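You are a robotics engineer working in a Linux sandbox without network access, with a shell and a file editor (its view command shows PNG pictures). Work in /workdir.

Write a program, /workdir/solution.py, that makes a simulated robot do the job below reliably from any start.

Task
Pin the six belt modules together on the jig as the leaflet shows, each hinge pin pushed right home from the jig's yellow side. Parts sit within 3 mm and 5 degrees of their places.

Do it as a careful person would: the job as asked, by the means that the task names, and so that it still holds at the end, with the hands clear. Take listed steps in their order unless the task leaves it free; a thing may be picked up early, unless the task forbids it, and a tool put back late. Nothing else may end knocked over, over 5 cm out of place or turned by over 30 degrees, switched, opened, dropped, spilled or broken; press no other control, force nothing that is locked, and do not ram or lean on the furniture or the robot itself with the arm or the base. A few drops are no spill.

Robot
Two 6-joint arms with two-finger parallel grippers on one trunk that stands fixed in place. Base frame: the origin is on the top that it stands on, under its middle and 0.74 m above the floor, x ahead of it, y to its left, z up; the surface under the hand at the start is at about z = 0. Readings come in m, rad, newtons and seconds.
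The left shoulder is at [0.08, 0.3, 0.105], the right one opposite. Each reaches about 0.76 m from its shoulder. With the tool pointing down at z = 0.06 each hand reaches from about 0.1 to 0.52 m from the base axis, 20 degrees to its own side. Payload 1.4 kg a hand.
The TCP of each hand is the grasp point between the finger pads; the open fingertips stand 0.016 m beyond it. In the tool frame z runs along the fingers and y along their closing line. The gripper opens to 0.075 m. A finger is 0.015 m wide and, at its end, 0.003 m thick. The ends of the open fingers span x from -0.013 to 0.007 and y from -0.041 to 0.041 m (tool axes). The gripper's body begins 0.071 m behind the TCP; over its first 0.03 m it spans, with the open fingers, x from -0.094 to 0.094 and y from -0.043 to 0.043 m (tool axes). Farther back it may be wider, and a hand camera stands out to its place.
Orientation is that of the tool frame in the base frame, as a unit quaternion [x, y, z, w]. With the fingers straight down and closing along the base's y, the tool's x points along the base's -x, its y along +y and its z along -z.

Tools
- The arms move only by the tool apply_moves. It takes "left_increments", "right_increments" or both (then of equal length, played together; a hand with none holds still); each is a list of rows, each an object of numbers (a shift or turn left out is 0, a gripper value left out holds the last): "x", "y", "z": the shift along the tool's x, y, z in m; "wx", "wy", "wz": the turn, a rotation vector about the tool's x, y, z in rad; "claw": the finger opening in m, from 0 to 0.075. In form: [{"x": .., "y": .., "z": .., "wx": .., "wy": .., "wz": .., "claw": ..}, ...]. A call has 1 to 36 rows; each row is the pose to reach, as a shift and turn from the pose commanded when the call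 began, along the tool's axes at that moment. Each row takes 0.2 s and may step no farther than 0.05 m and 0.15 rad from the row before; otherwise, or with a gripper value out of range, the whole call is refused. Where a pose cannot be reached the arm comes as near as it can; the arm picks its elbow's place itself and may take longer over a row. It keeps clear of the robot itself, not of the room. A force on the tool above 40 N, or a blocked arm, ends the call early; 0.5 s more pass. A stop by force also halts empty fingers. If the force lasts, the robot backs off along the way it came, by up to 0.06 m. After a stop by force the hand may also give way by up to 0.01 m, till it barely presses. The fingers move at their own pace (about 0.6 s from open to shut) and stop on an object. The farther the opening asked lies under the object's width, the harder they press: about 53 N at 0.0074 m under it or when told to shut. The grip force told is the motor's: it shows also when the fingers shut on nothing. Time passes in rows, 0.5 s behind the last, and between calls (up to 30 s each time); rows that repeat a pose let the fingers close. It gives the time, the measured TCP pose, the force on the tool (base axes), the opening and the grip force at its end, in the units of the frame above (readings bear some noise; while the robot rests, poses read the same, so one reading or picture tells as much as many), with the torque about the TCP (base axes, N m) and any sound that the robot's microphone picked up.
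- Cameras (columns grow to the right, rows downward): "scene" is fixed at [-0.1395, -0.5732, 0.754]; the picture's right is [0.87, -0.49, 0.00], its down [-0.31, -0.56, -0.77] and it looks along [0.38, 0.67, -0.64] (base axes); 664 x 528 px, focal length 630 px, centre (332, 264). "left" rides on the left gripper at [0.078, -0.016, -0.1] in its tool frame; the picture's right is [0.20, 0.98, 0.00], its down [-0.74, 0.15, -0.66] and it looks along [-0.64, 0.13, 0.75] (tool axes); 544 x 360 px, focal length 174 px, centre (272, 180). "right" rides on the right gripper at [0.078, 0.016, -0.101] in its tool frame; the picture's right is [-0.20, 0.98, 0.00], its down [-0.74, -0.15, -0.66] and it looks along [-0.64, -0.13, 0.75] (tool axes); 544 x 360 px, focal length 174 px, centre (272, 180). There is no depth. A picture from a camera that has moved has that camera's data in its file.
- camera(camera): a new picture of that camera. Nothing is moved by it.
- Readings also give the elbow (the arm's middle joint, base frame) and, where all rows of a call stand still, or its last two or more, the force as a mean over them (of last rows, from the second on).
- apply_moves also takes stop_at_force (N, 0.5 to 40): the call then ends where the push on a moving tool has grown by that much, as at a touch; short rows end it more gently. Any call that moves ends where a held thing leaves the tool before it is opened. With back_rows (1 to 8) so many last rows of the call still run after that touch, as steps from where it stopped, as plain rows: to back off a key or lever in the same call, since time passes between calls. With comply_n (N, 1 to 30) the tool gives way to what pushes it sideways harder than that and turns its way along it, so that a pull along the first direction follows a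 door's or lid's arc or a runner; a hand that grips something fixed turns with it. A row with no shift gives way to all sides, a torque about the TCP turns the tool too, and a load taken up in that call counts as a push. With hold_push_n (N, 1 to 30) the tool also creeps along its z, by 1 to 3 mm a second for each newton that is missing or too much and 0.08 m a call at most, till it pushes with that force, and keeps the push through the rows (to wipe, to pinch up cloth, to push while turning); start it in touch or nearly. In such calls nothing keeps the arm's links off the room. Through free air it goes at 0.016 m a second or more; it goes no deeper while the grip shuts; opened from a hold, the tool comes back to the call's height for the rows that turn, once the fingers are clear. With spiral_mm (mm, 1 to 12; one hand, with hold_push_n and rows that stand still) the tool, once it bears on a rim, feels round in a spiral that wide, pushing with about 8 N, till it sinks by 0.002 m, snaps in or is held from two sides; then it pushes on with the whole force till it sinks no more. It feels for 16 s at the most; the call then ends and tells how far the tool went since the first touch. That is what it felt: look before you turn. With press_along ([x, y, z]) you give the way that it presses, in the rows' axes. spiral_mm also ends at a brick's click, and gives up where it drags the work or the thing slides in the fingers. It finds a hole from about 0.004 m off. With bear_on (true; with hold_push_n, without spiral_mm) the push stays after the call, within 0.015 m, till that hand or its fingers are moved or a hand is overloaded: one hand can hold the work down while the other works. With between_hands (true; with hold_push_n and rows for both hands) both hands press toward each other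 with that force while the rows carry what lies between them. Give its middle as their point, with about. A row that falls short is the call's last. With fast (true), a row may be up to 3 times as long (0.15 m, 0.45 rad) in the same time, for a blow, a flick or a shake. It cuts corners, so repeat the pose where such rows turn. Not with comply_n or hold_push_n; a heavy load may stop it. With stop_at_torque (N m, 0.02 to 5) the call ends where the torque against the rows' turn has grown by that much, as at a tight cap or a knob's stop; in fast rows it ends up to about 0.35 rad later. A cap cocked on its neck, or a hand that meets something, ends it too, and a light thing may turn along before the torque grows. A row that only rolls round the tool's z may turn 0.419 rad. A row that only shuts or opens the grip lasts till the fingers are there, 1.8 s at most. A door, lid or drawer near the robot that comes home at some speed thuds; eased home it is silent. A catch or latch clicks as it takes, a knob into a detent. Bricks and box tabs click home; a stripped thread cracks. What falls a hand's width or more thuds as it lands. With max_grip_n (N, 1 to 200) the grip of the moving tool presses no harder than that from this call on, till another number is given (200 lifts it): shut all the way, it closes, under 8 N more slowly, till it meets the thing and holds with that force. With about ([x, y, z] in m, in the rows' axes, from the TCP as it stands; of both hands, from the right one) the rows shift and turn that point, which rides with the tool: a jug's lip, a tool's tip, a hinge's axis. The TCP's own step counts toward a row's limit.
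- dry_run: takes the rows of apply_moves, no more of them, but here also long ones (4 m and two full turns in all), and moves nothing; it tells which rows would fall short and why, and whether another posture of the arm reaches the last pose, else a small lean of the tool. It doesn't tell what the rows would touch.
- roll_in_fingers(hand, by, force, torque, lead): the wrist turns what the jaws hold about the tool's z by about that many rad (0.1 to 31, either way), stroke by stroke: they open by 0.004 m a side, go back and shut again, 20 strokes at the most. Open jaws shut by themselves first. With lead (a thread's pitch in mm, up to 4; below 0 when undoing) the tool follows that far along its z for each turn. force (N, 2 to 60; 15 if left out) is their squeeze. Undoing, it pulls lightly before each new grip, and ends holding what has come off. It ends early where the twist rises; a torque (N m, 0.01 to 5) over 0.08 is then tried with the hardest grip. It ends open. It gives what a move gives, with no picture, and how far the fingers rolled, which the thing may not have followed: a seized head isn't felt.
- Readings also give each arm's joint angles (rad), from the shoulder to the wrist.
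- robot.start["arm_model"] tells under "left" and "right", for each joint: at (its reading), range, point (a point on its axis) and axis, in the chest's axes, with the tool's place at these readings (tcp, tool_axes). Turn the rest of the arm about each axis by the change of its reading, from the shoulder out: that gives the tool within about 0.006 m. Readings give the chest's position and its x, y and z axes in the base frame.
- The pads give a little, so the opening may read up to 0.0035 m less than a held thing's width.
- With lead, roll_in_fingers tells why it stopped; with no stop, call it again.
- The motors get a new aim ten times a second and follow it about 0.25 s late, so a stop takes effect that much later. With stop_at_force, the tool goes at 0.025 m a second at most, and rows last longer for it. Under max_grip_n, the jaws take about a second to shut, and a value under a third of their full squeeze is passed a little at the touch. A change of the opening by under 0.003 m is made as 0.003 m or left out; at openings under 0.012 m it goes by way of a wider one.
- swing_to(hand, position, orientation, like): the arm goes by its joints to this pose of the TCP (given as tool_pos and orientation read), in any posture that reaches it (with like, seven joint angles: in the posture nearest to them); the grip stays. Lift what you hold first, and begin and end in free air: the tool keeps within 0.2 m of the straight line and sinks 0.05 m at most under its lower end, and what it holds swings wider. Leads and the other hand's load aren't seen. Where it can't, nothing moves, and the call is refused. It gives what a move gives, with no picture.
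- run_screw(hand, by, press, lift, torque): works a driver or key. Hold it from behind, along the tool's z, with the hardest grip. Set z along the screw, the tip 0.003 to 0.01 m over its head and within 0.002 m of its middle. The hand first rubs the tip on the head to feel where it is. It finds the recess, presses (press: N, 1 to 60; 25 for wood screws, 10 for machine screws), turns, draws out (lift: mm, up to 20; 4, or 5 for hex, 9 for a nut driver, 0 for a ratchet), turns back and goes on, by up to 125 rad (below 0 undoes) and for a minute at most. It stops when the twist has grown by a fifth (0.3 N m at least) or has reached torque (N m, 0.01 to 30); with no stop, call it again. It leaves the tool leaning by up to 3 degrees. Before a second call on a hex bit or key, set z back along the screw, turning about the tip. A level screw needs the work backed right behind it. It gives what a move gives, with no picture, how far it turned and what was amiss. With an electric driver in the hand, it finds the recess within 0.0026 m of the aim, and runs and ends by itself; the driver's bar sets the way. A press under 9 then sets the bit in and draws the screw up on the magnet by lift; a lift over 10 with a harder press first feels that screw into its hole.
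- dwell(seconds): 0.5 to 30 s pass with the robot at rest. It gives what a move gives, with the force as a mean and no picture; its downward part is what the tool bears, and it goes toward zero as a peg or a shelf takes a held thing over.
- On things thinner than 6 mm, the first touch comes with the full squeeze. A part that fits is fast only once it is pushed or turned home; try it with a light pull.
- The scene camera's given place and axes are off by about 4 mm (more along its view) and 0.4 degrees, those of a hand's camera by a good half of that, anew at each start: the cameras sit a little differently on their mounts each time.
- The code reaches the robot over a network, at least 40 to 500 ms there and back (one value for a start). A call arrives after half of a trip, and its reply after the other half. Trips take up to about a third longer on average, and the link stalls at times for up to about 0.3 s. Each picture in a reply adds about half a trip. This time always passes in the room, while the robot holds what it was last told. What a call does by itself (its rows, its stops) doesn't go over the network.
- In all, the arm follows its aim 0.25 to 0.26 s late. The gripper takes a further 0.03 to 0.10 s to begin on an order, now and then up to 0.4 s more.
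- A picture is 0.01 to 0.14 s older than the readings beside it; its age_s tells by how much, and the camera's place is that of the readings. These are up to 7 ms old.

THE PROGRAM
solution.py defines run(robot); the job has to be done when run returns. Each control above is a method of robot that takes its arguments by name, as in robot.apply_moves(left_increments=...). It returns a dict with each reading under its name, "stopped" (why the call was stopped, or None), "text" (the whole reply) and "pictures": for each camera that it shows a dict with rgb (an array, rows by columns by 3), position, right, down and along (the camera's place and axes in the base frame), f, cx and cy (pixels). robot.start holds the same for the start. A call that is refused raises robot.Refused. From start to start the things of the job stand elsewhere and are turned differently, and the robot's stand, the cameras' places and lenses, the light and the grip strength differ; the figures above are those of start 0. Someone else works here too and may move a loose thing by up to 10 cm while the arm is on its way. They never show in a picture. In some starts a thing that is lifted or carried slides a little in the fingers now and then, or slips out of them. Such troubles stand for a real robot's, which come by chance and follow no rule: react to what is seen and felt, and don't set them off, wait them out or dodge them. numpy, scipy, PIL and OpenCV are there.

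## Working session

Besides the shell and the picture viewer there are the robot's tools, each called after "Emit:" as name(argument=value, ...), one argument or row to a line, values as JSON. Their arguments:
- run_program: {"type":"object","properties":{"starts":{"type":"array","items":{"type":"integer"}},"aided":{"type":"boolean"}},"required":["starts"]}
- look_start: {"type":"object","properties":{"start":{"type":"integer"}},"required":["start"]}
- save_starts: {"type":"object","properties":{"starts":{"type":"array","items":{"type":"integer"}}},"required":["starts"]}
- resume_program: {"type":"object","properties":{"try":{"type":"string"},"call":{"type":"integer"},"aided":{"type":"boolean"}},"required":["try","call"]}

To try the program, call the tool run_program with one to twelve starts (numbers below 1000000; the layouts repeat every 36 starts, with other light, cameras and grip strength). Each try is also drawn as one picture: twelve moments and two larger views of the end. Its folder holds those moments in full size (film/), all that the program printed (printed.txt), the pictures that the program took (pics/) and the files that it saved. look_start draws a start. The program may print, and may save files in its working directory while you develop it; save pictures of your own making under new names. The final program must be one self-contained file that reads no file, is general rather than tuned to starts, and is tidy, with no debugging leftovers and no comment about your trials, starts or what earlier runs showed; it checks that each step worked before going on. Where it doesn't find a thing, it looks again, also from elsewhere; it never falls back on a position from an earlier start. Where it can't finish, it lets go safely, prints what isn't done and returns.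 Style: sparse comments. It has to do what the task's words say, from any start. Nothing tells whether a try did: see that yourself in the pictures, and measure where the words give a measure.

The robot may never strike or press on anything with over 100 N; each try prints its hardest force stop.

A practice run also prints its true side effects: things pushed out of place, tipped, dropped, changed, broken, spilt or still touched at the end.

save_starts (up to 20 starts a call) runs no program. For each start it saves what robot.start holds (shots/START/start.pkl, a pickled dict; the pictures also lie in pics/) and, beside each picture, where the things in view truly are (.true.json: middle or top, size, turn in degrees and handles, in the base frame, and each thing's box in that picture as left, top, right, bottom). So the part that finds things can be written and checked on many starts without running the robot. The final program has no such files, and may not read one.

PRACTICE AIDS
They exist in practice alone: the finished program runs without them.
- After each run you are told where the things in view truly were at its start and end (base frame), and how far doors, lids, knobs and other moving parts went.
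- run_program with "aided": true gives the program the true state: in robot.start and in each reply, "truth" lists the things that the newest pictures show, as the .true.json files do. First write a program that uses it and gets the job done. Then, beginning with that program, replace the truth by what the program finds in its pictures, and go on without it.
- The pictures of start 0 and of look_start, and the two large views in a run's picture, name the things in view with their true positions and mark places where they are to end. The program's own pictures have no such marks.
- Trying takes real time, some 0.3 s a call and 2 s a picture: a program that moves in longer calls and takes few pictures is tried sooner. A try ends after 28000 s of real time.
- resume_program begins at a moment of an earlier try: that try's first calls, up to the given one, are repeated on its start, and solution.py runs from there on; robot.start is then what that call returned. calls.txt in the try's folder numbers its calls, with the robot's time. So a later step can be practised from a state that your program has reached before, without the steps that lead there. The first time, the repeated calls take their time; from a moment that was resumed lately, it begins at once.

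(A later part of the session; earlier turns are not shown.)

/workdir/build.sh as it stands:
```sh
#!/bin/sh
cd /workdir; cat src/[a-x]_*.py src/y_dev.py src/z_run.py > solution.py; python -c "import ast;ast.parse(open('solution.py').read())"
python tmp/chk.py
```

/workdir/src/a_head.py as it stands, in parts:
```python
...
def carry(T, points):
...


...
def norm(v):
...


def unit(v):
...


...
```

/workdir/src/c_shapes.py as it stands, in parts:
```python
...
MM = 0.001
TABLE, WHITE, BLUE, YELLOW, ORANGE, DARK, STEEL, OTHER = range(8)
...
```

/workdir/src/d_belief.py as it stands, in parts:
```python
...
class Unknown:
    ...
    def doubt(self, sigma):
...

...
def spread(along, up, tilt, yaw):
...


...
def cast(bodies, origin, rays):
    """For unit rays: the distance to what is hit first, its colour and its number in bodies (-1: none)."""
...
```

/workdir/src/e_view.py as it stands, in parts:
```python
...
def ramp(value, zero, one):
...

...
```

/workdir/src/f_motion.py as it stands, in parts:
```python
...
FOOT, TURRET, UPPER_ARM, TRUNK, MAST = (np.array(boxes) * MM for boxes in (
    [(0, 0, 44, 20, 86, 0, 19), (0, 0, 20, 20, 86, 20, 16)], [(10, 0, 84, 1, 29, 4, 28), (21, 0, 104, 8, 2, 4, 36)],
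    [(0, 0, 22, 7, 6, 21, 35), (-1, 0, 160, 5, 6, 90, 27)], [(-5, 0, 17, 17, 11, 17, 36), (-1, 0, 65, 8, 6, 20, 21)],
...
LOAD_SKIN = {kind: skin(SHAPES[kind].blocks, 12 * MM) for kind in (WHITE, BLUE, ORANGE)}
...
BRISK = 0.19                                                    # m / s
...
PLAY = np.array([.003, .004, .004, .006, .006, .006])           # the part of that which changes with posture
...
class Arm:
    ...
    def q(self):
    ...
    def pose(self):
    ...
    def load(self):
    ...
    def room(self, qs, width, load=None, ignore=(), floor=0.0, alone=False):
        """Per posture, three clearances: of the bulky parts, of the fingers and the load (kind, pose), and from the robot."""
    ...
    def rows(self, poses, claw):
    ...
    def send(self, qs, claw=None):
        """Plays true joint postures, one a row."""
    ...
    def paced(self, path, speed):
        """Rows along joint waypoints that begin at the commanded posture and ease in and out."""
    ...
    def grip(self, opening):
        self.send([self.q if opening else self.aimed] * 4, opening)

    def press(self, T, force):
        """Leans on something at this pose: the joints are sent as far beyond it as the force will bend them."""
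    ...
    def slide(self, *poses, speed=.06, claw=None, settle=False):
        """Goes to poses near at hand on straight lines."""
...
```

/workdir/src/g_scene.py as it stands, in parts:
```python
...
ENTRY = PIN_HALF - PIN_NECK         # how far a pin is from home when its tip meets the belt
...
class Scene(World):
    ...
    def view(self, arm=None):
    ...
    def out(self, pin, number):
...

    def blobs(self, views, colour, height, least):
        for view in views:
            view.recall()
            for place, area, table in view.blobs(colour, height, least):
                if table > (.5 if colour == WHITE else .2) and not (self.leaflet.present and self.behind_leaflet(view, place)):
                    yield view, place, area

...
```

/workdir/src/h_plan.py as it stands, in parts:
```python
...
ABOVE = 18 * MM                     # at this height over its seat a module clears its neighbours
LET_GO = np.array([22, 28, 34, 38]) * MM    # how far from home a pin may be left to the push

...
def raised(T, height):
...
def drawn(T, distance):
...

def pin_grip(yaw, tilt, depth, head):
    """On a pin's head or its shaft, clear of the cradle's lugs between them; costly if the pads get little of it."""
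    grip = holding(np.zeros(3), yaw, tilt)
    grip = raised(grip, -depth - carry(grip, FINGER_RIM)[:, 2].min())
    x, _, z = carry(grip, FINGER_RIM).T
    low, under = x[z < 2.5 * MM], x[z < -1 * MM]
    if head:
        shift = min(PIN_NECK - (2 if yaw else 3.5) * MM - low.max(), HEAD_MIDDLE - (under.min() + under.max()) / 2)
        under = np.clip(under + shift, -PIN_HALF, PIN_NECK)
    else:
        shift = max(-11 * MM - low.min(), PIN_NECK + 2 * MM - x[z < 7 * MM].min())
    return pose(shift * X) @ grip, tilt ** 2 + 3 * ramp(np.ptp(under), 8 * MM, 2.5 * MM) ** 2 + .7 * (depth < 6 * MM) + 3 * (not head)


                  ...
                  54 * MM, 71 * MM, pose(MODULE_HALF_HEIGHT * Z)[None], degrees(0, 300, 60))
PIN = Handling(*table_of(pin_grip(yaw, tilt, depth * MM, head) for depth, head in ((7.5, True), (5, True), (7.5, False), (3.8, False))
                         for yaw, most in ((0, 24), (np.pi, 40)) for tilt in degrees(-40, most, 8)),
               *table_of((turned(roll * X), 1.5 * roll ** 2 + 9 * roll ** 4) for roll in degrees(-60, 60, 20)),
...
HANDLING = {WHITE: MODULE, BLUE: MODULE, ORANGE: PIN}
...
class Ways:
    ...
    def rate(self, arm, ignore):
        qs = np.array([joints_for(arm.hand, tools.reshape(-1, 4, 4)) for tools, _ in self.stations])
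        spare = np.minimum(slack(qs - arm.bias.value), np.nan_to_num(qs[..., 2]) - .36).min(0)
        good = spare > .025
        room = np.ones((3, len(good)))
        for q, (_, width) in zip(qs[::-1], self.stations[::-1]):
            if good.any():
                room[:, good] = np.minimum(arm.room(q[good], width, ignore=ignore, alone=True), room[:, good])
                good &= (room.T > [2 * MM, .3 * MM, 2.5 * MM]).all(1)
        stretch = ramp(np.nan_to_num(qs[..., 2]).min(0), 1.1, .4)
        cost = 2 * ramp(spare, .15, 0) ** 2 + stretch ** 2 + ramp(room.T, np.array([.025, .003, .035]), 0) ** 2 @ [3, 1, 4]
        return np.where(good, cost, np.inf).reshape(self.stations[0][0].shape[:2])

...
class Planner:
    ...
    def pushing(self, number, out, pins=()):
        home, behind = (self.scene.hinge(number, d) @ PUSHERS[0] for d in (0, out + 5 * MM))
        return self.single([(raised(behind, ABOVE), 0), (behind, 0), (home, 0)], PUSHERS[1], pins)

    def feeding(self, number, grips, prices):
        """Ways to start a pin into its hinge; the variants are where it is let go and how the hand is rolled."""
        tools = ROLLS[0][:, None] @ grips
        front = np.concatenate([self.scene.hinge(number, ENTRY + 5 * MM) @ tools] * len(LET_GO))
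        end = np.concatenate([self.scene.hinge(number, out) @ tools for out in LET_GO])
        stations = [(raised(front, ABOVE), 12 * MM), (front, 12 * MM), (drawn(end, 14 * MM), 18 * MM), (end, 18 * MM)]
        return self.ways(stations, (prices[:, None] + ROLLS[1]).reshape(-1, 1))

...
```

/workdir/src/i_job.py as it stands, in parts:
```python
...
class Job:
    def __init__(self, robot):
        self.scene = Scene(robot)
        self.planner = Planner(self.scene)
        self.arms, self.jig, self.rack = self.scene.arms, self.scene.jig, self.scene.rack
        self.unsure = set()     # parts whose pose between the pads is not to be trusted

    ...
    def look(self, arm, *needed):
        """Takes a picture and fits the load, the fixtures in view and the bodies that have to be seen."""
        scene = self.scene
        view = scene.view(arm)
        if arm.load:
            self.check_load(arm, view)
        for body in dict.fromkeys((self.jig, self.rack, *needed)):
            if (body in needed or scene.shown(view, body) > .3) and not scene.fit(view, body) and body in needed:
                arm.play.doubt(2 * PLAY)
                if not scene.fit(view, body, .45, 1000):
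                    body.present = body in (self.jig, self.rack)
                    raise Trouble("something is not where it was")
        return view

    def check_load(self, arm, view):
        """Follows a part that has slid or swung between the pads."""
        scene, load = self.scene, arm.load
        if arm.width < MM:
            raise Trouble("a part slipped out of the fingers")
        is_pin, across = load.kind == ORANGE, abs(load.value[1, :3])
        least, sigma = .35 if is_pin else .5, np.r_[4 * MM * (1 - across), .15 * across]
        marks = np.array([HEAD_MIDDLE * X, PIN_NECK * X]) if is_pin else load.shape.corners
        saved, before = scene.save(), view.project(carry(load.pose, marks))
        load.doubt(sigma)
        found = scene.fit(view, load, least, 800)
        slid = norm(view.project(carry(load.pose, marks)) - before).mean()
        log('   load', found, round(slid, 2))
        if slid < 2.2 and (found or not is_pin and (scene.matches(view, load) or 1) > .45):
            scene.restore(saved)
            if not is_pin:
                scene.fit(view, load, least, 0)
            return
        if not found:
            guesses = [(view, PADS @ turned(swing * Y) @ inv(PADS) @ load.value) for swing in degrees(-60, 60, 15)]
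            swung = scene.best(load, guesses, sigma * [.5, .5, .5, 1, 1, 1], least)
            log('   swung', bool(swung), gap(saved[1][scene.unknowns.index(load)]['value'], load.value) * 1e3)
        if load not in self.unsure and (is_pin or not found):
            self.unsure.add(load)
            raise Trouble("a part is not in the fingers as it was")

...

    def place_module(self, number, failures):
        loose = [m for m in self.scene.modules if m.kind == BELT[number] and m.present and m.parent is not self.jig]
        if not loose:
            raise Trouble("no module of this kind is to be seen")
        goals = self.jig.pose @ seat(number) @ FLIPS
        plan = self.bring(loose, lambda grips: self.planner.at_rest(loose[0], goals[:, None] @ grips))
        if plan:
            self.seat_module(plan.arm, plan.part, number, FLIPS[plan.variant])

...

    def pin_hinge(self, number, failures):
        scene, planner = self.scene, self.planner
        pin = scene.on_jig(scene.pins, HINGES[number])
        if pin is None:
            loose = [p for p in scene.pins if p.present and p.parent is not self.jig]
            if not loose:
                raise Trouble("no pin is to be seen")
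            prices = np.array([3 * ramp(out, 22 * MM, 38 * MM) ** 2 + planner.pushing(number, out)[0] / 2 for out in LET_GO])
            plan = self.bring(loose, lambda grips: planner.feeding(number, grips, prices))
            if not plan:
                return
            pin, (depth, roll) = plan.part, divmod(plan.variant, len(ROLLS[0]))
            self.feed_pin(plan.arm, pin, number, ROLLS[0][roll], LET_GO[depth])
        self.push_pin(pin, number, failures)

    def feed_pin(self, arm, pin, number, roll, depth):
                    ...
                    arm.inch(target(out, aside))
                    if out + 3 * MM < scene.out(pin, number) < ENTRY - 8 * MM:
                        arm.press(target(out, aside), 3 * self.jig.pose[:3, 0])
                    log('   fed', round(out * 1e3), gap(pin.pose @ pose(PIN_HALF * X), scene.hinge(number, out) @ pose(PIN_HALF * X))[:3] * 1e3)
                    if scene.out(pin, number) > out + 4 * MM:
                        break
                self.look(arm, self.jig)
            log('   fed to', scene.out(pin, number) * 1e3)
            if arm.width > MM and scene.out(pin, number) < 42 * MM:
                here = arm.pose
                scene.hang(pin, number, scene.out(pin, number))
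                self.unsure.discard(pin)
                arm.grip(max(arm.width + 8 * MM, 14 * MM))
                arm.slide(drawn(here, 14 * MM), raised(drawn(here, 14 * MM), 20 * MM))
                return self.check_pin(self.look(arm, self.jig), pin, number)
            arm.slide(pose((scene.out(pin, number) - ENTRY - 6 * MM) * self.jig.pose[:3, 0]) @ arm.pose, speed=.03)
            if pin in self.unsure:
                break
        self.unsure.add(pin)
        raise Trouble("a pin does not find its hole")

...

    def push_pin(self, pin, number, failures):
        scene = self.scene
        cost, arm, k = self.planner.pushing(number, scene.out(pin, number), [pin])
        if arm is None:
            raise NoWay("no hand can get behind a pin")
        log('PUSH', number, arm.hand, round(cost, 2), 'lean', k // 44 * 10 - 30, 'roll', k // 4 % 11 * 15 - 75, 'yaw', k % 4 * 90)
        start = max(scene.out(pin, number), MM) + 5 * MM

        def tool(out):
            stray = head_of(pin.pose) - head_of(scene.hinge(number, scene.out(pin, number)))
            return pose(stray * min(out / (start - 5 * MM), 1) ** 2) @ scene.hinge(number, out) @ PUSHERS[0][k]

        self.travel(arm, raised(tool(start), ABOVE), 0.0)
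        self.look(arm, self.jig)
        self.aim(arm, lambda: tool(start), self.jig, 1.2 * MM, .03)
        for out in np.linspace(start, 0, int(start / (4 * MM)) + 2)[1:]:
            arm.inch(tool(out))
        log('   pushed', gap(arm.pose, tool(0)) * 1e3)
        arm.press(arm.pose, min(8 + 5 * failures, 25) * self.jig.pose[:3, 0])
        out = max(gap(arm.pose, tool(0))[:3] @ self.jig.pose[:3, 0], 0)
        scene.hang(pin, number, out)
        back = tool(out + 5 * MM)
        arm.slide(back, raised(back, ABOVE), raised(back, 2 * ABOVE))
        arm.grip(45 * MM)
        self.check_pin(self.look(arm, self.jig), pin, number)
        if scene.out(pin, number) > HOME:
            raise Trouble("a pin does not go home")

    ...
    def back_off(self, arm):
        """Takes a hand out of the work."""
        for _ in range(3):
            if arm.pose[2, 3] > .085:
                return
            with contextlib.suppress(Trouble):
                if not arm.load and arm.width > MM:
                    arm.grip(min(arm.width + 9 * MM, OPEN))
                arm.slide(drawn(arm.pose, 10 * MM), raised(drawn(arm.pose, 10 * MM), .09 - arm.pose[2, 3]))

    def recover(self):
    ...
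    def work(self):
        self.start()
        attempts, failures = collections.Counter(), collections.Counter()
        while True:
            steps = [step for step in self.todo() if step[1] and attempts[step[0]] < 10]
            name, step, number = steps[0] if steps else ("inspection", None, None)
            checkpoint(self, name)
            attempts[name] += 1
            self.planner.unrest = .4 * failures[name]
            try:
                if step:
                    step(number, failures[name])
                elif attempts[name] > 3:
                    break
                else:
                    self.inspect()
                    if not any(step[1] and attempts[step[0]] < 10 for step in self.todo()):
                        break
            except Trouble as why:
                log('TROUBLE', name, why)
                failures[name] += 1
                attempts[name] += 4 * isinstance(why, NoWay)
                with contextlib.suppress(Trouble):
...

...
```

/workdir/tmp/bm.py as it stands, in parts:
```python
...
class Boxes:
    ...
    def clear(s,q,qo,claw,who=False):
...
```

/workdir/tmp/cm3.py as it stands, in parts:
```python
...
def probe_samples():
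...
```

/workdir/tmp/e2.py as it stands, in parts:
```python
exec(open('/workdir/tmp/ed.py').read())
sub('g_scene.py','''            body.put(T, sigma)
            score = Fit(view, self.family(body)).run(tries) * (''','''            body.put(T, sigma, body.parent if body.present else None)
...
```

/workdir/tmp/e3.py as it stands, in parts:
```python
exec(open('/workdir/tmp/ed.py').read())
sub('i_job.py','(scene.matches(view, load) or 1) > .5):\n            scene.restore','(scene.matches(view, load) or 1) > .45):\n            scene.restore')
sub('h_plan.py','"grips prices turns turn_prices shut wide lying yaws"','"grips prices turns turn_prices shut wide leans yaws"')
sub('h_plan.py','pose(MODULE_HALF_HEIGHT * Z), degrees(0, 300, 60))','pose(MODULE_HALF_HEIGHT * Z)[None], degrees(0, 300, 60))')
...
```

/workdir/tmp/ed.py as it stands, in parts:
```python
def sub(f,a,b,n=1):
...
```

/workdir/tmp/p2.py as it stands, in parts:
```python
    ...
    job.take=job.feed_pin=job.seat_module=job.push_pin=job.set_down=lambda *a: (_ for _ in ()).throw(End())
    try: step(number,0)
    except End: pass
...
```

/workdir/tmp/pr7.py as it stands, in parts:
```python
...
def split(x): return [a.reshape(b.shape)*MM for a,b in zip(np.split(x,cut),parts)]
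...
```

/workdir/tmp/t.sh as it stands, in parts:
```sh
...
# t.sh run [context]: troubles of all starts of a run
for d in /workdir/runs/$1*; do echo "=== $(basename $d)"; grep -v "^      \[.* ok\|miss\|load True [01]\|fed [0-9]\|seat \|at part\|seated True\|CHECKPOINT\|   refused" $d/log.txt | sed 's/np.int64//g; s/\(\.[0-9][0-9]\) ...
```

View /workdir/tmp/a.png

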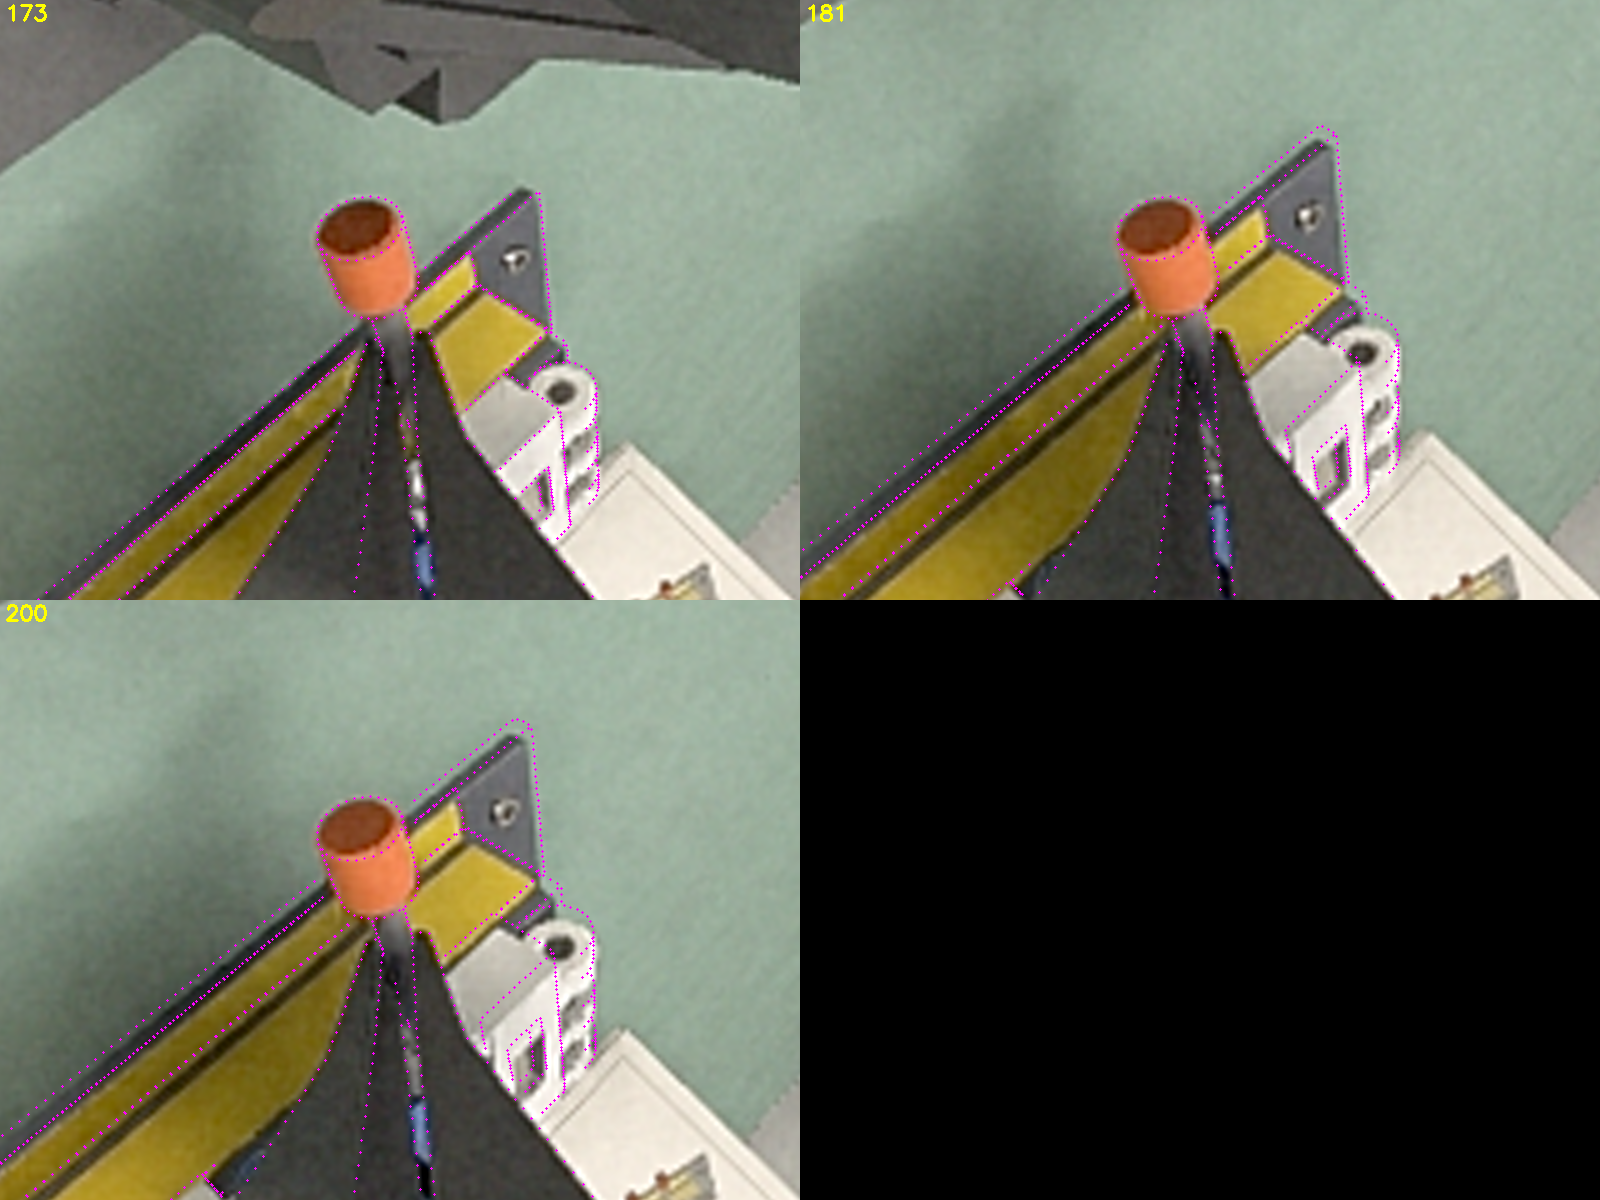

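```bash
cd /workdir && grep -v "^      \[.* ok\|miss\|CHECK" runs/031_start235/log.txt | awk '/!! 459/{f=1} f' | sed "s/hand out of reach, approached as far as the arm can//; s/(row.*short/short/" | cut -c1-150 | head -75; grep -n "\[12[0-9]\]" runs/031_start235/log.txt | head -20
```

```text
   !! 459 apply_moves None {'left ': "row 1 short by 0.003 m and 0.017 rad)"}
TROUBLE pin 2 is not home the left arm was stopped: out of reach
PLAN 4 [ 142.4 -204.    89.4] left 3.61 turn 0 grip 0 variant 5 rest None []
   load True 0.22
   !! 463 apply_moves None {'left ': "row 2 short by 0.004 m and 0.0 rad)"}
TROUBLE pin 2 is not home the left arm was stopped: out of reach
   !! 464 apply_moves None {'left ': "row 1 short by 0.012 m and 0.0 rad)"}
PLAN 4 [ 138.4 -199.6   76. ] left 3.84 turn 0 grip 0 variant 5 rest None []
   load True 0.38
   load True 0.31
   load True 0.31
   load True 0.48
   load True 0.37
   load True 0.31
   !! 479 apply_moves None {'left ': "row 1 short by 0.003 m and 0.0 rad)"}
TROUBLE pin 2 is not home the left arm was stopped: out of reach
   !! 480 apply_moves None {'left ': "row 1 short by 0.007 m and 0.0 rad)"}
   !! 481 apply_moves None {'left ': "row 1 short by 0.014 m and 0.0 rad)"}
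   !! 482 apply_moves None {'left ': "row 1 short by 0.012 m and 0.0 rad)"}
PLAN 4 [ 147.9 -210.    45. ] left 4.13 turn 0 grip 0 variant 6 rest None []
   !! 483 apply_moves None {'left ': "row 1 short by 0.01 m and 0.087 rad)"}
TROUBLE pin 2 is not home the left arm was stopped: out of reach
   !! 484 apply_moves None {'left ': "row 1 short by 0.014 m and 0.0 rad)"}
   !! 485 apply_moves None {'left ': "row 1 short by 0.014 m and 0.0 rad)"}
   !! 486 apply_moves None {'left ': "row 1 short by 0.014 m and 0.0 rad)"}
PLAN 4 [ 147.8 -209.9   45.1] left 4.5 turn 0 grip 0 variant 6 rest None []
   !! 487 apply_moves None {'left ': "row 1 short by 0.011 m and 0.087 rad)"}
TROUBLE pin 2 is not home the left arm was stopped: out of reach
   !! 488 apply_moves None {'left ': "row 1 short by 0.014 m and 0.0 rad)"}
   !! 489 apply_moves None {'left ': "row 1 short by 0.014 m and 0.0 rad)"}
   !! 490 apply_moves None {'left ': "row 1 short by 0.014 m and 0.0 rad)"}
PLAN 4 [ 147.7 -209.8   45.2] left 4.3 turn 0 grip 0 variant 6 rest None []
   !! 491 apply_moves None {'left ': "row 1 short by 0.01 m and 0.087 rad)"}
TROUBLE pin 2 is not home the left arm was stopped: out of reach
PLAN 4 [ 142.7 -208.3   89.6] left 5.51 turn 0 grip 0 variant 5 rest None []
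   load True 0.15
   !! 495 apply_moves None {'left ': "row 5 short by 0.006 m and 0.017 rad)"}
TROUBLE pin 2 is not home the left arm was stopped: out of reach
PLAN 4 [ 137.  -203.1   77.1] left 4.39 turn 0 grip 0 variant 5 rest None []
   load True 0.12
   load True 0.26
   load True 0.25
   load True 0.33
   load True 0.24
   load True 0.25
   !! 510 apply_moves None {'left ': "row 1 short by 0.005 m and 0.017 rad)"}
TROUBLE pin 2 is not home the left arm was stopped: out of reach
   !! 511 apply_moves None {'left ': "row 1 short by 0.008 m and 0.0 rad)"}
   !! 512 apply_moves None {'left ': "row 1 short by 0.014 m and 0.0 rad)"}
   !! 513 apply_moves None {'left ': "row 1 short by 0.012 m and 0.0 rad)"}
PLAN 4 [ 148.2 -210.6   45.4] left 6.99 turn 0 grip 0 variant 0 rest [150.  -13.1   0. ] [(0, 0, 23), (0, 5, 23)]
   load True 0.31
PLAN 4 [149.9 -13.2   4.5] left 5.14 turn 3 grip 23 variant 5 rest None []
      [522] rack FAIL e0.55 c0.42 n26 [ 0.  -0.   0.2 -0.3 -0.2  0.3]
      [524] rack FAIL e0.74 c0.44 n40 [ 0.  -0.  -0.   0.1  0.   0.2]
      [526] rack FAIL e0.60 c0.43 n43 [ 0.1 -0.   0.2 -0.5 -0.1  0.4]
      [529] rack FAIL e0.28 c0.55 n17 [ 0.  -0.   0.  -0.  -0.   0.1]
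   at part [ 0.2  0.1  0.8  2.2 -2.4 -1.4]
   width 0.0106
   load True 0.69
   load True 0.52
   load True 0.87
   load True 0.82
   load True 0.86
   load True 0.75
   load True 0.89
   load True 1.05
   fed 57 [-1.2 -1.4  4.6]
   fed 53 [ 1.7  2.4 -0.4]
   fed 48 [1.7 2.  0.5]
   fed 44 [1.6 1.1 0.6]
   fed 40 [-0.2  1.1  0.6]
   fed 35 [3.  1.2 0.7]
   fed 31 [-2.5 -0.4  0.6]
   fed 26 [2.  0.5 1.1]
170:      [121] jig ok e0.76 c0.91 n1785 [ 0.7 -0.3 -0.2 -3.  -4.  -0.8]
171:      [121] 2 ok e0.77 c0.84 n325 
175:      [124] 1 FAIL e0.07 c0.08 n333 [-1.  -0.2 -0.6 -1.   3.4 -0.3]
176:      [124] 1 ok e0.32 c0.65 n305 [-21.3  11.1  11.7  -2.4  77.8 -16.6]
177:      [126] 1 FAIL e0.11 c0.47 n387 [-0.6 -0.7  0.3  2.8 -3.4 -0.8]
178:      [126] 1 FAIL e0.20 c0.60 n373 [-11.9   0.4   2.2   3.4  24.5  -5.3]
```

```bash
cd /workdir && grep -v "^      \[.* ok\|miss\|CHECK\|load True [01]" runs/031_start235/log.txt | awk '/!! 513/{f=1} f' | sed "s/hand out of reach, approached as far as the arm can//; s/(row.*short/short/" | cut -c1-150 | sed -n '18,75p'
```

```text
   fed 22 [0.3 0.6 0.1]
   fed to 24.842483780638997
   pin out 24.611482566254228 0.9929987 [ 0.  -0.6 -1.2]
PUSH 1 left 1.23 lean 30 roll -30 yaw 0
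   pushed [ 5.2  1.3 -0.9  0.6 -3.7 11.5]
   !! refused 582 apply_moves row 1 steps farther than a row can; nothing moved
TROUBLE pin 2 is not home a move was refused: row 1 steps farther than a row can; nothing moved
PLAN 4 [299.9 -73.    4.5] left 1.78 turn 3 grip 32 variant 5 rest None []
      [584] jig FAIL e0.39 c0.68 n1822 [ 0.8  1.  -0.2 -1.4 -6.1  6. ]
      [586] jig FAIL e0.47 c0.70 n1246 [ 1.5  0.2 -0.6 -0.2  0.3  3.7]
      [586] rack FAIL e0.00 c0.50 n0 [0. 0. 0. 0. 0. 0.]
      [591] jig FAIL e0.47 c0.69 n704 [-0.4  1.2 -0.7 -1.1 -1.7  2.8]
      [591] rack FAIL e0.21 c0.40 n7 [-0.2 -0.3 -0.2 -0.5 -0.2  0.4]
   at part [-0.8  0.2  0.7  2.9 -1.4  0.7]
   width 0.0103
      [594] jig FAIL e0.42 c0.69 n1727 [ 0.1  3.4 -0.  -1.3 -4.9  5.1]
      [596] jig FAIL e0.21 c0.55 n1247 [-1.1 10.1  5.3  2.1  2.  -2.4]
      [596] jig FAIL e0.17 c0.51 n1300 [ 1.9 14.2  2.6 -4.8 11.4 16. ]
TROUBLE pin 1 is not home something is not where it was
PLAN 4 [ 148.6 -172.2   88.4] left 0.9 turn 0 grip 0 variant 5 rest None []
      [599] jig FAIL e0.16 c0.52 n1342 [-0.2 13.6  2.9 -1.5  5.8 11.1]
      [599] jig FAIL e0.16 c0.53 n1434 [-11.8   9.3   3.   -7.  -13.3  21. ]
TROUBLE pin 1 is not home something is not where it was
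PLAN 4 [ 149.4 -172.1   87.3] left 1.09 turn 0 grip 0 variant 5 rest None []
      [602] jig FAIL e0.22 c0.56 n1358 [-0.5  9.2  3.3 -3.5  5.   3.5]
      [602] jig FAIL e0.19 c0.50 n1319 [ 2.  13.   5.   0.7  8.7  4. ]
TROUBLE pin 1 is not home something is not where it was
PLAN 4 [ 149.3 -172.5   89.3] left 1.51 turn 0 grip 0 variant 5 rest None []
      [605] jig FAIL e0.20 c0.57 n1263 [ 2.6 15.6  1.7  2.4  8.5 -1.9]
      [605] jig FAIL e0.24 c0.55 n1310 [ 1.1 10.7  3.3 -6.5  8.   3.9]
TROUBLE pin 1 is not home something is not where it was
PLAN 4 [ 149.2 -170.3   88.7] left 1.28 turn 0 grip 0 variant 5 rest None []
      [608] jig FAIL e0.18 c0.54 n1301 [ 4.  17.9 -1.2 -4.2 13.2  8.5]
      [608] jig FAIL e0.15 c0.54 n1426 [-9.5 13.3  0.5 -5.  -8.6 20.9]
TROUBLE pin 1 is not home something is not where it was
PLAN 4 [ 148.3 -172.8   87.8] left 1.05 turn 0 grip 0 variant 5 rest None []
      [611] jig FAIL e0.18 c0.57 n1341 [ 4.9 18.1 -1.2 -3.3 14.1  9.7]
      [611] jig FAIL e0.19 c0.54 n1289 [-2.8 25.5  2.7 -8.7 -9.1  9.5]
TROUBLE pin 1 is not home something is not where it was
PLAN 4 [ 148.3 -173.4   88. ] left 2.14 turn 0 grip 0 variant 5 rest None []
      [614] jig FAIL e0.19 c0.56 n1280 [ 3.4 16.   1.9 -2.7  9.4  1. ]
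      [614] jig FAIL e0.16 c0.55 n1259 [ 5.2 17.7  8.2 -9.  11.4  5. ]
TROUBLE pin 1 is not home something is not where it was
PLAN 4 [ 149.  -172.9   87.1] left 1.79 turn 0 grip 0 variant 5 rest None []
      [617] jig FAIL e0.23 c0.55 n1388 [ 1.6 13.1 -4.1 -1.1 14.  16.2]
      [617] jig FAIL e0.19 c0.54 n1413 [ 2.4 15.4 -8.3 -4.3 18.8 29.3]
TROUBLE pin 1 is not home something is not where it was
PLAN 4 [ 147.1 -173.4   87.9] left 2.35 turn 0 grip 0 variant 5 rest None []
      [620] jig FAIL e0.16 c0.55 n1340 [ 1.9 16.7 -1.7 -5.5 14.  20.7]
      [620] jig FAIL e0.14 c0.56 n1371 [-7.6 14.5  2.2 -6.3 -5.8 19.6]
TROUBLE pin 1 is not home something is not where it was
PLAN 4 [ 148.5 -173.4   89.7] left 1.08 turn 0 grip 0 variant 5 rest None []
      [623] jig FAIL e0.20 c0.55 n1235 [ 2.5 15.6  3.2 -4.2  7.7  0.1]
      [623] jig FAIL e0.16 c0.58 n1127 [ -1.   31.7   3.6  -8.6 -12.3  -3.8]
TROUBLE pin 1 is not home something is not where it was
      [629] jig FAIL e0.13 c0.50 n2153 [ -1.8  -2.3  -6.8 -12.1  12.3  -5.2]
   seated True [ -0.2   0.1   2.   24.6 -33.  -23.1]
      [629] 2 FAIL e0.18 c0.67 n305 
```

```bash
cd /workdir && cat tmp/gen.py tmp/z_probe.py; sed -n 1,30p tmp/cm3.py
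```

```text
exec(open('/workdir/tmp/cm.py').read().split("if __name__")[0])
M=Model(); M.P,M.m=pickle.load(open('/workdir/tmp/cmp.pkl','rb'))
seed=int(sys.argv[1]); rng=np.random.default_rng(seed)
START=lookout(.6,.2)
CEN={'own':np.array([.06,.3]),'other':np.array([.06,-.3]),'trunk':np.array([0,0.])}
LO=np.array([-1.7,.006,-1.,-1.4,-9]);HI=np.array([1.7,.10,.9,1.4,9])
def poses(where,p,rs):
    ang,z,tilt,roll,yaw=p
    R=rot(roll*X)@rot(-tilt*Y)@DOWN@rot(yaw*Z)
    T=np.tile(pose(R=R),(len(rs),1,1)); T[:,:2,3]=CEN[where]+np.outer(rs,[np.cos(ang),np.sin(ang)]); T[:,2,3]=z
    return T@pose(-FINGERTIP)
RS=np.arange(.26,.04,-.008)
def pair(where,p,qo,w):
    qs=joints_for('left',poses(where,p,RS)); ok=slack(qs)>.06
    if ok.sum()<4: return
    c=np.full(len(RS),np.nan); c[ok]=M.clear(qs[ok],qo,w)
    k=np.flatnonzero((c[1:]<0)&(c[:-1]>=0))
    if not len(k) or k[0]<3 or not (c[k[0]-3:k[0]+1]>=0).all(): return
    k=k[0]; r0=RS[k]-.008*c[k]/(c[k]-c[k+1])
    q=joints_for('left',poses(where,p,np.array([r0+.028,r0+rng.normal()*SIG])))
    if (slack(q)>.05).all(): return q
SIG=float(sys.argv[3])
def probe(where,qo,w):
    while True:
        p=np.array([{'own':rng.uniform(-1.5,1),'other':rng.uniform(-.5,1.5),'trunk':rng.uniform(-.5,1.2)}[where],rng.choice([.04,rng.uniform(.006,.1)]),rng.uniform(-.5,.9),rng.uniform(-1.3,1.3),rng.choice([0,np.pi,0,np.pi,np.pi/2,-np.pi/2])])
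        q=pair(where,p,qo,w)
        if q is None: continue
        via=q[0]-[0,.35,0,0,0,0]
        rows=list(np.linspace(START,via,8)[1:])+[(via+q[0])/2]
        if M.clear(np.array(rows),qo,w).min()<10 or (slack(np.array(rows))<.05).any(): continue
        rows+=list(q)
        for _ in range(150):
            p2=np.clip(p+rng.normal(size=5)*[.2,.008,.15,.2,.06],LO,HI); q2=pair(where,p2,qo,w)
            if q2 is not None and abs(q2[0]-rows[-1]).max()<.6: p=p2; rows+=list(q2)
            if len(rows)==36: break
        if len(rows)>20: return np.array(rows)
out=[]
for qo,w in eval(sys.argv[4]):
    qo=np.array(qo); out.append((qo,w,[probe(where,qo,w) for where in ['own']*3*int(sys.argv[2])+['other']*4*int(sys.argv[2])+['trunk']*int(sys.argv[2])]))
pickle.dump(out,open(f'/workdir/tmp/probe{seed}.pkl','wb'))
def run(robot):
    job = Job(robot); sc = job.scene; L, R = sc.arms; out = []
    for arm in sc.arms: arm.go([arm.q - [0, .15, 0, 0, 0, 0], lookout(arm.q[0])])
    L.go([lookout(.6, .2)], BRISK)
    try:
        for f in FILES:
            for qo, w, probes in pickle.load(open(f, 'rb')):
                R.go([qo], BRISK); L.grip(w); L.grip(w)
                for qs in probes:
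                    try: text = robot.dry_run(**L.rows(tool_pose('left', qs), None))['text']
                    except robot.Refused as why: text = 'refused ' + str(why)
                    out.append(dict(run='probe', n=0, hand='left', qs=qs, other=R.read, start=L.read, claw=w, wid=L.width, owid=R.width, text=text))
    finally: pickle.dump(out, open('probe.pkl', 'wb'))
FILES = ['/workdir/tmp/probe1.pkl', '/workdir/tmp/probe2.pkl']
exec(open('/workdir/tmp/cm.py').read().split("if __name__")[0])
import collections
def probe_samples():
    S=[];C=collections.Counter()
    for f in sorted(glob.glob('/workdir/runs/0[2-9]*/probe.pkl')):
      for i,o in enumerate(pickle.load(open(f,'rb'))):
        t=o['text']; m=re.search(r"fall short: rows? ([\d, ]+)(.*?)\(row (\d+): (.*?);\s*short by ([\d.]+) m and ([\d.]+) rad",t)
        bad=[int(x)-1 for x in re.findall(r'\d+',m[1])] if m else []
        C[m[4] if m else t[:30]]+=1
        if not m and 'every' not in t: continue
        code={"the arm would meet the robot's body":1,"the arm would meet the other arm":2}.get(m and m[4],3)
        if m and code==3: continue
        for j in range(8,len(o['qs'])-1,2):
            if j in bad: C['safe refused']+=1; continue
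            for jj in (j,j+1):
                lab=0 if jj not in bad else code if jj==bad[0] else 4
                S.append(np.r_[o['qs'][jj],o['other'],o['claw'],o['wid'],1,lab,0,0,0,i,jj])
    print(C); return np.array(S)
def report(M,S):
    c,who=M.clear(S[:,:6],S[:,6:12],S[:,13],True); lab=S[:,15]; who=np.array(who)
    for name,k in (('FP',(lab==0)&(c<-3)),('FN',(lab>0)&(c>3)),('pos',(lab>0)&(c<3))):
        if k.any(): print(name,k.sum(),collections.Counter(who[k].tolist()).most_common(16),np.percentile(c[k],[0,25,50,75,100]))
if __name__=='__main__':
    P=probe_samples(); print(len(P),collections.Counter(P[:,15].tolist()))
    M=Model(); M.P,M.m=pickle.load(open('/workdir/tmp/cm13.pkl','rb')); report(M,P)
    M=Model(); M.train(P,5000,claw=13); M.show(); report(M,P); pickle.dump((M.P,M.m),open('/workdir/tmp/cmp.pkl','wb'))
```

```bash
cd /workdir && cat > tmp/bm3.py <<'E'
exec(open('/workdir/tmp/bm.py').read().split("\nif __name__")[0])
P=probe_samples(); G=np.load('/workdir/tmp/G.npz'); S=G['S'][(G['G'].min((1,2))<.06)|(G['S'][:,15]>0)]
M=Boxes(); M.P,M.B=pickle.load(open('/workdir/tmp/bm_c.pkl','rb'))
for b in ([0,0,44,20,86,0,19],[0,0,30,28,94,26,10],[0,0,30,30,96,30,8],[0,0,30,34,100,34,4],[0,0,30,32,98,30,4],[0,0,30,34,100,30,4]):
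    M.B[0]=b; s=''
    for D in (P,S[::2]):
        c,who=M.clear(D[:,:6],D[:,6:12],D[:,13],True); k=np.array(['base' in w for w in who]); lab=D[:,15]
        s+=f" pos c {np.percentile(c[k&(lab>0)],[90,97,99.5])} neg c {np.percentile(c[k&(lab==0)&(c<15)],[.5,3,10])} |"
    print(b,s)
E
OMP_NUM_THREADS=1 python tmp/bm3.py
```

```text
Counter({'safe refused': 2098, "the arm would meet the robot's body": 1076, 'every row is in reach': 277, 'the arm would meet the other arm': 231})
[0, 0, 44, 20, 86, 0, 19]  pos c [2. 4. 6.] neg c [-5. -2.  0.] | pos c [2. 5. 8.] neg c [-7. -4. -1.] |
[0, 0, 30, 28, 94, 26, 10]  pos c [-0.  2.  4.] neg c [-9. -6. -4.] | pos c [-1.  3.  7.] neg c [-10.  -8.  -4.] |
[0, 0, 30, 30, 96, 30, 8]  pos c [-1.  1.  4.] neg c [-11.  -8.  -5.] | pos c [-1.  3.  7.] neg c [-12. -10.  -6.] |
[0, 0, 30, 34, 100, 34, 4]  pos c [-1.  1.  4.] neg c [-12.  -9.  -6.] | pos c [-2.  2.  6.] neg c [-12. -10.  -7.] |
[0, 0, 30, 32, 98, 30, 4]  pos c [1. 3. 6.] neg c [-9. -6. -3.] | pos c [0. 4. 8.] neg c [-8. -6. -4.] |
[0, 0, 30, 34, 100, 30, 4]  pos c [-1.  1.  4.] neg c [-11.  -7.  -4.] | pos c [-1.  2.  6.] neg c [-9. -7. -4.] |
```

```bash
cd /workdir && cat > tmp/e4.py <<'E'
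exec(open('/workdir/tmp/ed.py').read())
sub('f_motion.py','[(0, 0, 44, 20, 86, 0, 19), (0, 0, 20, 20, 86, 20, 16)]','[(0, 0, 32, 33, 99, 32, 5)]')
sub('f_motion.py','''        self.send([self.q if opening else self.aimed] * 4, opening)
''','''        rows = self.paced([self.q if opening else self.aimed], BRISK)
        self.send(rows + rows[-1:] * 3, opening)
''')
sub('h_plan.py','''def pin_grip(yaw, tilt, depth, head):
    """On a pin's head or its shaft, clear of the cradle's lugs between them; costly if the pads get little of it."""
''','''def pin_grip(yaw, tilt, depth, shaft=None):
    """On a pin's head, or on its shaft from a given point on; costly if the pads get little of it."""
''')
sub('h_plan.py','''    if head:
''','''    if shaft is None:
''')
sub('h_plan.py','max(-11 * MM - low.min()','max(shaft - low.min()')
sub('h_plan.py','3 * (not head)','2 * (shaft is not None)')
sub('h_plan.py','''pin_grip(yaw, tilt, depth * MM, head) for depth, head in ((7.5, True), (5, True), (7.5, False), (3.8, False))
''','''pin_grip(yaw, tilt, *where) for where in ([7.5 * MM], [5 * MM], [6 * MM, -11 * MM], [3.8 * MM, -16 * MM])
''')
sub('h_plan.py','LET_GO = np.array([22, 28, 34, 38]) * MM ','LET_GO = np.array([22, 29, 34, 38]) * MM ')
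sub('h_plan.py','''(drawn(end, 14 * MM), 18 * MM), (end, 18 * MM)]''','''(drawn(end, 14 * MM), 18 * MM), (end, 18 * MM), (end, 5 * MM)]''')
sub('h_plan.py','[2 * MM, .3 * MM, 2.5 * MM]','[2 * MM, .3 * MM, 3 * MM]')
sub('h_plan.py','''ramp(room.T, np.array([.025, .003, .035]), 0) ** 2 @ [3, 1, 4]''','''ramp(room[[0, 1, 2, 2]].T, np.array([.025, .003, .035, .013]), 0) ** 2 @ [3, 1.5, 3, 12]''')
sub('h_plan.py','for d in (0, out + 5 * MM))','for d in (0, out + 4 * MM))')
sub('i_job.py','''max(scene.out(pin, number), MM) + 5 * MM''','''max(scene.out(pin, number), MM) + 4 * MM''')
sub('i_job.py','''(start - 5 * MM)''','''(start - 4 * MM)''')
# pushes
sub('i_job.py','''        self.unsure = set() ''','''        self.pushes = collections.Counter()
        self.unsure = set() ''')
sub('i_job.py','''        arm.press(arm.pose, min(8 + 5 * failures, 25) * self.jig.pose[:3, 0])
''','''        arm.press(arm.pose, min(8 + 3 * self.pushes[pin], 17) * self.jig.pose[:3, 0])
        self.pushes[pin] += 1
''')
sub('i_job.py','def push_pin(self, pin, number, failures)','def push_pin(self, pin, number)')
sub('i_job.py','self.push_pin(pin, number, failures)','self.push_pin(pin, number)')
sub('i_job.py','def pin_hinge(self, number, failures)','def pin_hinge(self, number)')
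sub('i_job.py','def place_module(self, number, failures)','def place_module(self, number)')
sub('i_job.py','step(number, failures[name])','step(number)')
# hidden load
sub('i_job.py','''        is_pin, across = load.kind == ORANGE, abs(load.value[1, :3])
''','''        if scene.screened(view, load) > .3:
            return
        is_pin, across = load.kind == ORANGE, abs(load.value[1, :3])
''')
sub('g_scene.py','''    def blobs(self, views, colour''','''    def screened(self, view, load):
        """The share of a part in the hand that lies behind things on the table."""
        sights = carry(load.pose, LOAD_SKIN[load.kind]) - view.camera.place
        things = [body for body in self.bodies if not isinstance(body.parent, Arm)]
        return np.mean(cast(things, view.camera.place, unit(sights))[0] < norm(sights) - 12 * MM)

    def blobs(self, views, colour''')
sub('i_job.py','''                arm.play.doubt(2 * PLAY)
''','''                if body.kind in HANDLING:
                    body.doubt(spread(4 * MM, 0, 0, .1))
                else:
                    arm.play.doubt(2 * PLAY)
''')
sub('i_job.py','''                arm.slide(drawn(arm.pose, 10 * MM), raised(drawn(arm.pose, 10 * MM), .09 - arm.pose[2, 3]))
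''','''                cramped = arm.room(arm.q[None], arm.width)[2, 0] < 12 * MM
                free = pose(4 * MM * X) @ arm.pose if cramped else drawn(arm.pose, 10 * MM)
                arm.slide(free, raised(free, .095 - free[2, 3]))
''')
sub('i_job.py','''            if arm.width > MM and scene.out(pin, number) < 42 * MM:
''','''            if scene.out(pin, number) > 42 * MM:
                with contextlib.suppress(Trouble):
                    arm.slide(pose((scene.out(pin, number) - ENTRY - 5 * MM) * self.jig.pose[:3, 0]) @ arm.pose, speed=.03)
            if arm.width > MM and scene.out(pin, number) < ENTRY - 6 * MM:
''')
sub('i_job.py','''            arm.slide(pose((scene.out(pin, number) - ENTRY - 6 * MM) * self.jig.pose[:3, 0]) @ arm.pose, speed=.03)
            if pin in self.unsure:''','''            if pin in self.unsure or arm.width < MM:''')
E
python tmp/e4.py && ./build.sh && sed -i 's/step(number,0)/step(number)/' tmp/p2.py && OMP_NUM_THREADS=1 python tmp/fp3.py "[(.205,-.2,[3,4]),(.205,-.25,[3,4])]"
```

```text
JIG 0.205 -0.2 hinge 3 y -0.238
   left 0.022 feed n=1 A-32shaft roll -20 b3  push n=20 b24 l-20 r-30 y270;
   left 0.029 feed n=14 A-8shaft roll -20 b17  push n=15 b17 l-20 r-30 y270;
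   left 0.034 feed n=25 B-32shaft roll -20 b20  push n=6 b12 l-20 r-30 y270;
   left 0.038 feed n=30 A-8shaft roll -20 b21  push n=4 b8 l-20 r-30 y270;
   right 0.022 feed n=0 A-32shaft roll -20 b-6  push n=14 b23 l-20 r0 y90;
   right 0.029 feed n=5 A-8shaft roll -30 b16  push n=11 b17 l-20 r0 y90;
   right 0.034 feed n=11 A-0shaft roll -20 b16  push n=4 b12 l-20 r0 y90;
   right 0.038 feed n=15 A-8shaft roll -30 b21  push n=4 b8 l-20 r0 y90;
JIG 0.205 -0.2 hinge 4 y -0.276
   left 0.022 feed n=0 B-32head roll -30 b-7  push n=6 b17 l0 r-30 y270;
   left 0.029 feed n=0 B-8shaft roll -30 b-1  push n=5 b12 l0 r-30 y270;
   left 0.034 feed n=2 B-24shaft roll -30 b10  push n=2 b7 l0 r-30 y270;
   left 0.038 feed n=7 B-24shaft roll -30 b10  push n=2 b4 l0 r-30 y270;
   right 0.022 feed n=0 A-8head roll -40 b-21  push n=5 b9 l-30 r15 y270;
   right 0.029 feed n=0 A-0head roll -40 b-19  push n=0 b2 l-30 r15 y270;
   right 0.034 feed n=0 A-24shaft roll -30 b-15  push n=0 b-2 l-20 r-15 y90;
   right 0.038 feed n=0 A-16shaft roll -40 b-2  push n=0 b-6 l-20 r-15 y90;
JIG 0.205 -0.25 hinge 3 y -0.288
   left 0.022 feed n=0 B-32head roll -30 b-7  push n=8 b16 l0 r-45 y270;
   left 0.029 feed n=3 B-24shaft roll -30 b10  push n=8 b10 l0 r-45 y270;
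   left 0.034 feed n=5 B-32shaft roll -30 b14  push n=1 b7 l0 r-45 y270;
   left 0.038 feed n=8 A-0shaft roll -30 b18  push n=1 b3 l0 r-45 y270;
   right 0.022 feed n=0 A-0head roll -30 b-25  push n=2 b6 l-30 r0 y270;
   right 0.029 feed n=0 A-8shaft roll -30 b-5  push n=0 b-2 l-30 r0 y90;
   right 0.034 feed n=0 A-0shaft roll -20 b-3  push n=0 b-6 l-30 r0 y90;
   right 0.038 feed n=0 A-8shaft roll -30 b-1  push n=0 b-10 l-30 r0 y90;
JIG 0.205 -0.25 hinge 4 y -0.326
   left 0.022 feed n=0 B-32head roll -40 b-8  push n=2 b5 l0 r-60 y270;
   left 0.029 feed n=0 A-0head roll -40 b-7  push n=0 b0 l0 r-60 y270;
   left 0.034 feed n=0 A-0head roll -40 b-7  push n=0 b-3 l0 r-60 y270;
   left 0.038 feed n=0 B-24shaft roll -40 b-1  push n=0 b-4 l0 r-60 y270;
   right 0.022 feed n=0 A-0head roll 40 b-18  push n=11 b15 l-10 r45 y270;
   right 0.029 feed n=0 A-8shaft roll 30 b-6  push n=5 b11 l-20 r45 y270;
   right 0.034 feed n=1 A-8shaft roll 40 b3  push n=2 b7 l-20 r45 y270;
   right 0.038 feed n=1 A-8shaft roll 40 b3  push n=2 b4 l-20 r45 y270;
```

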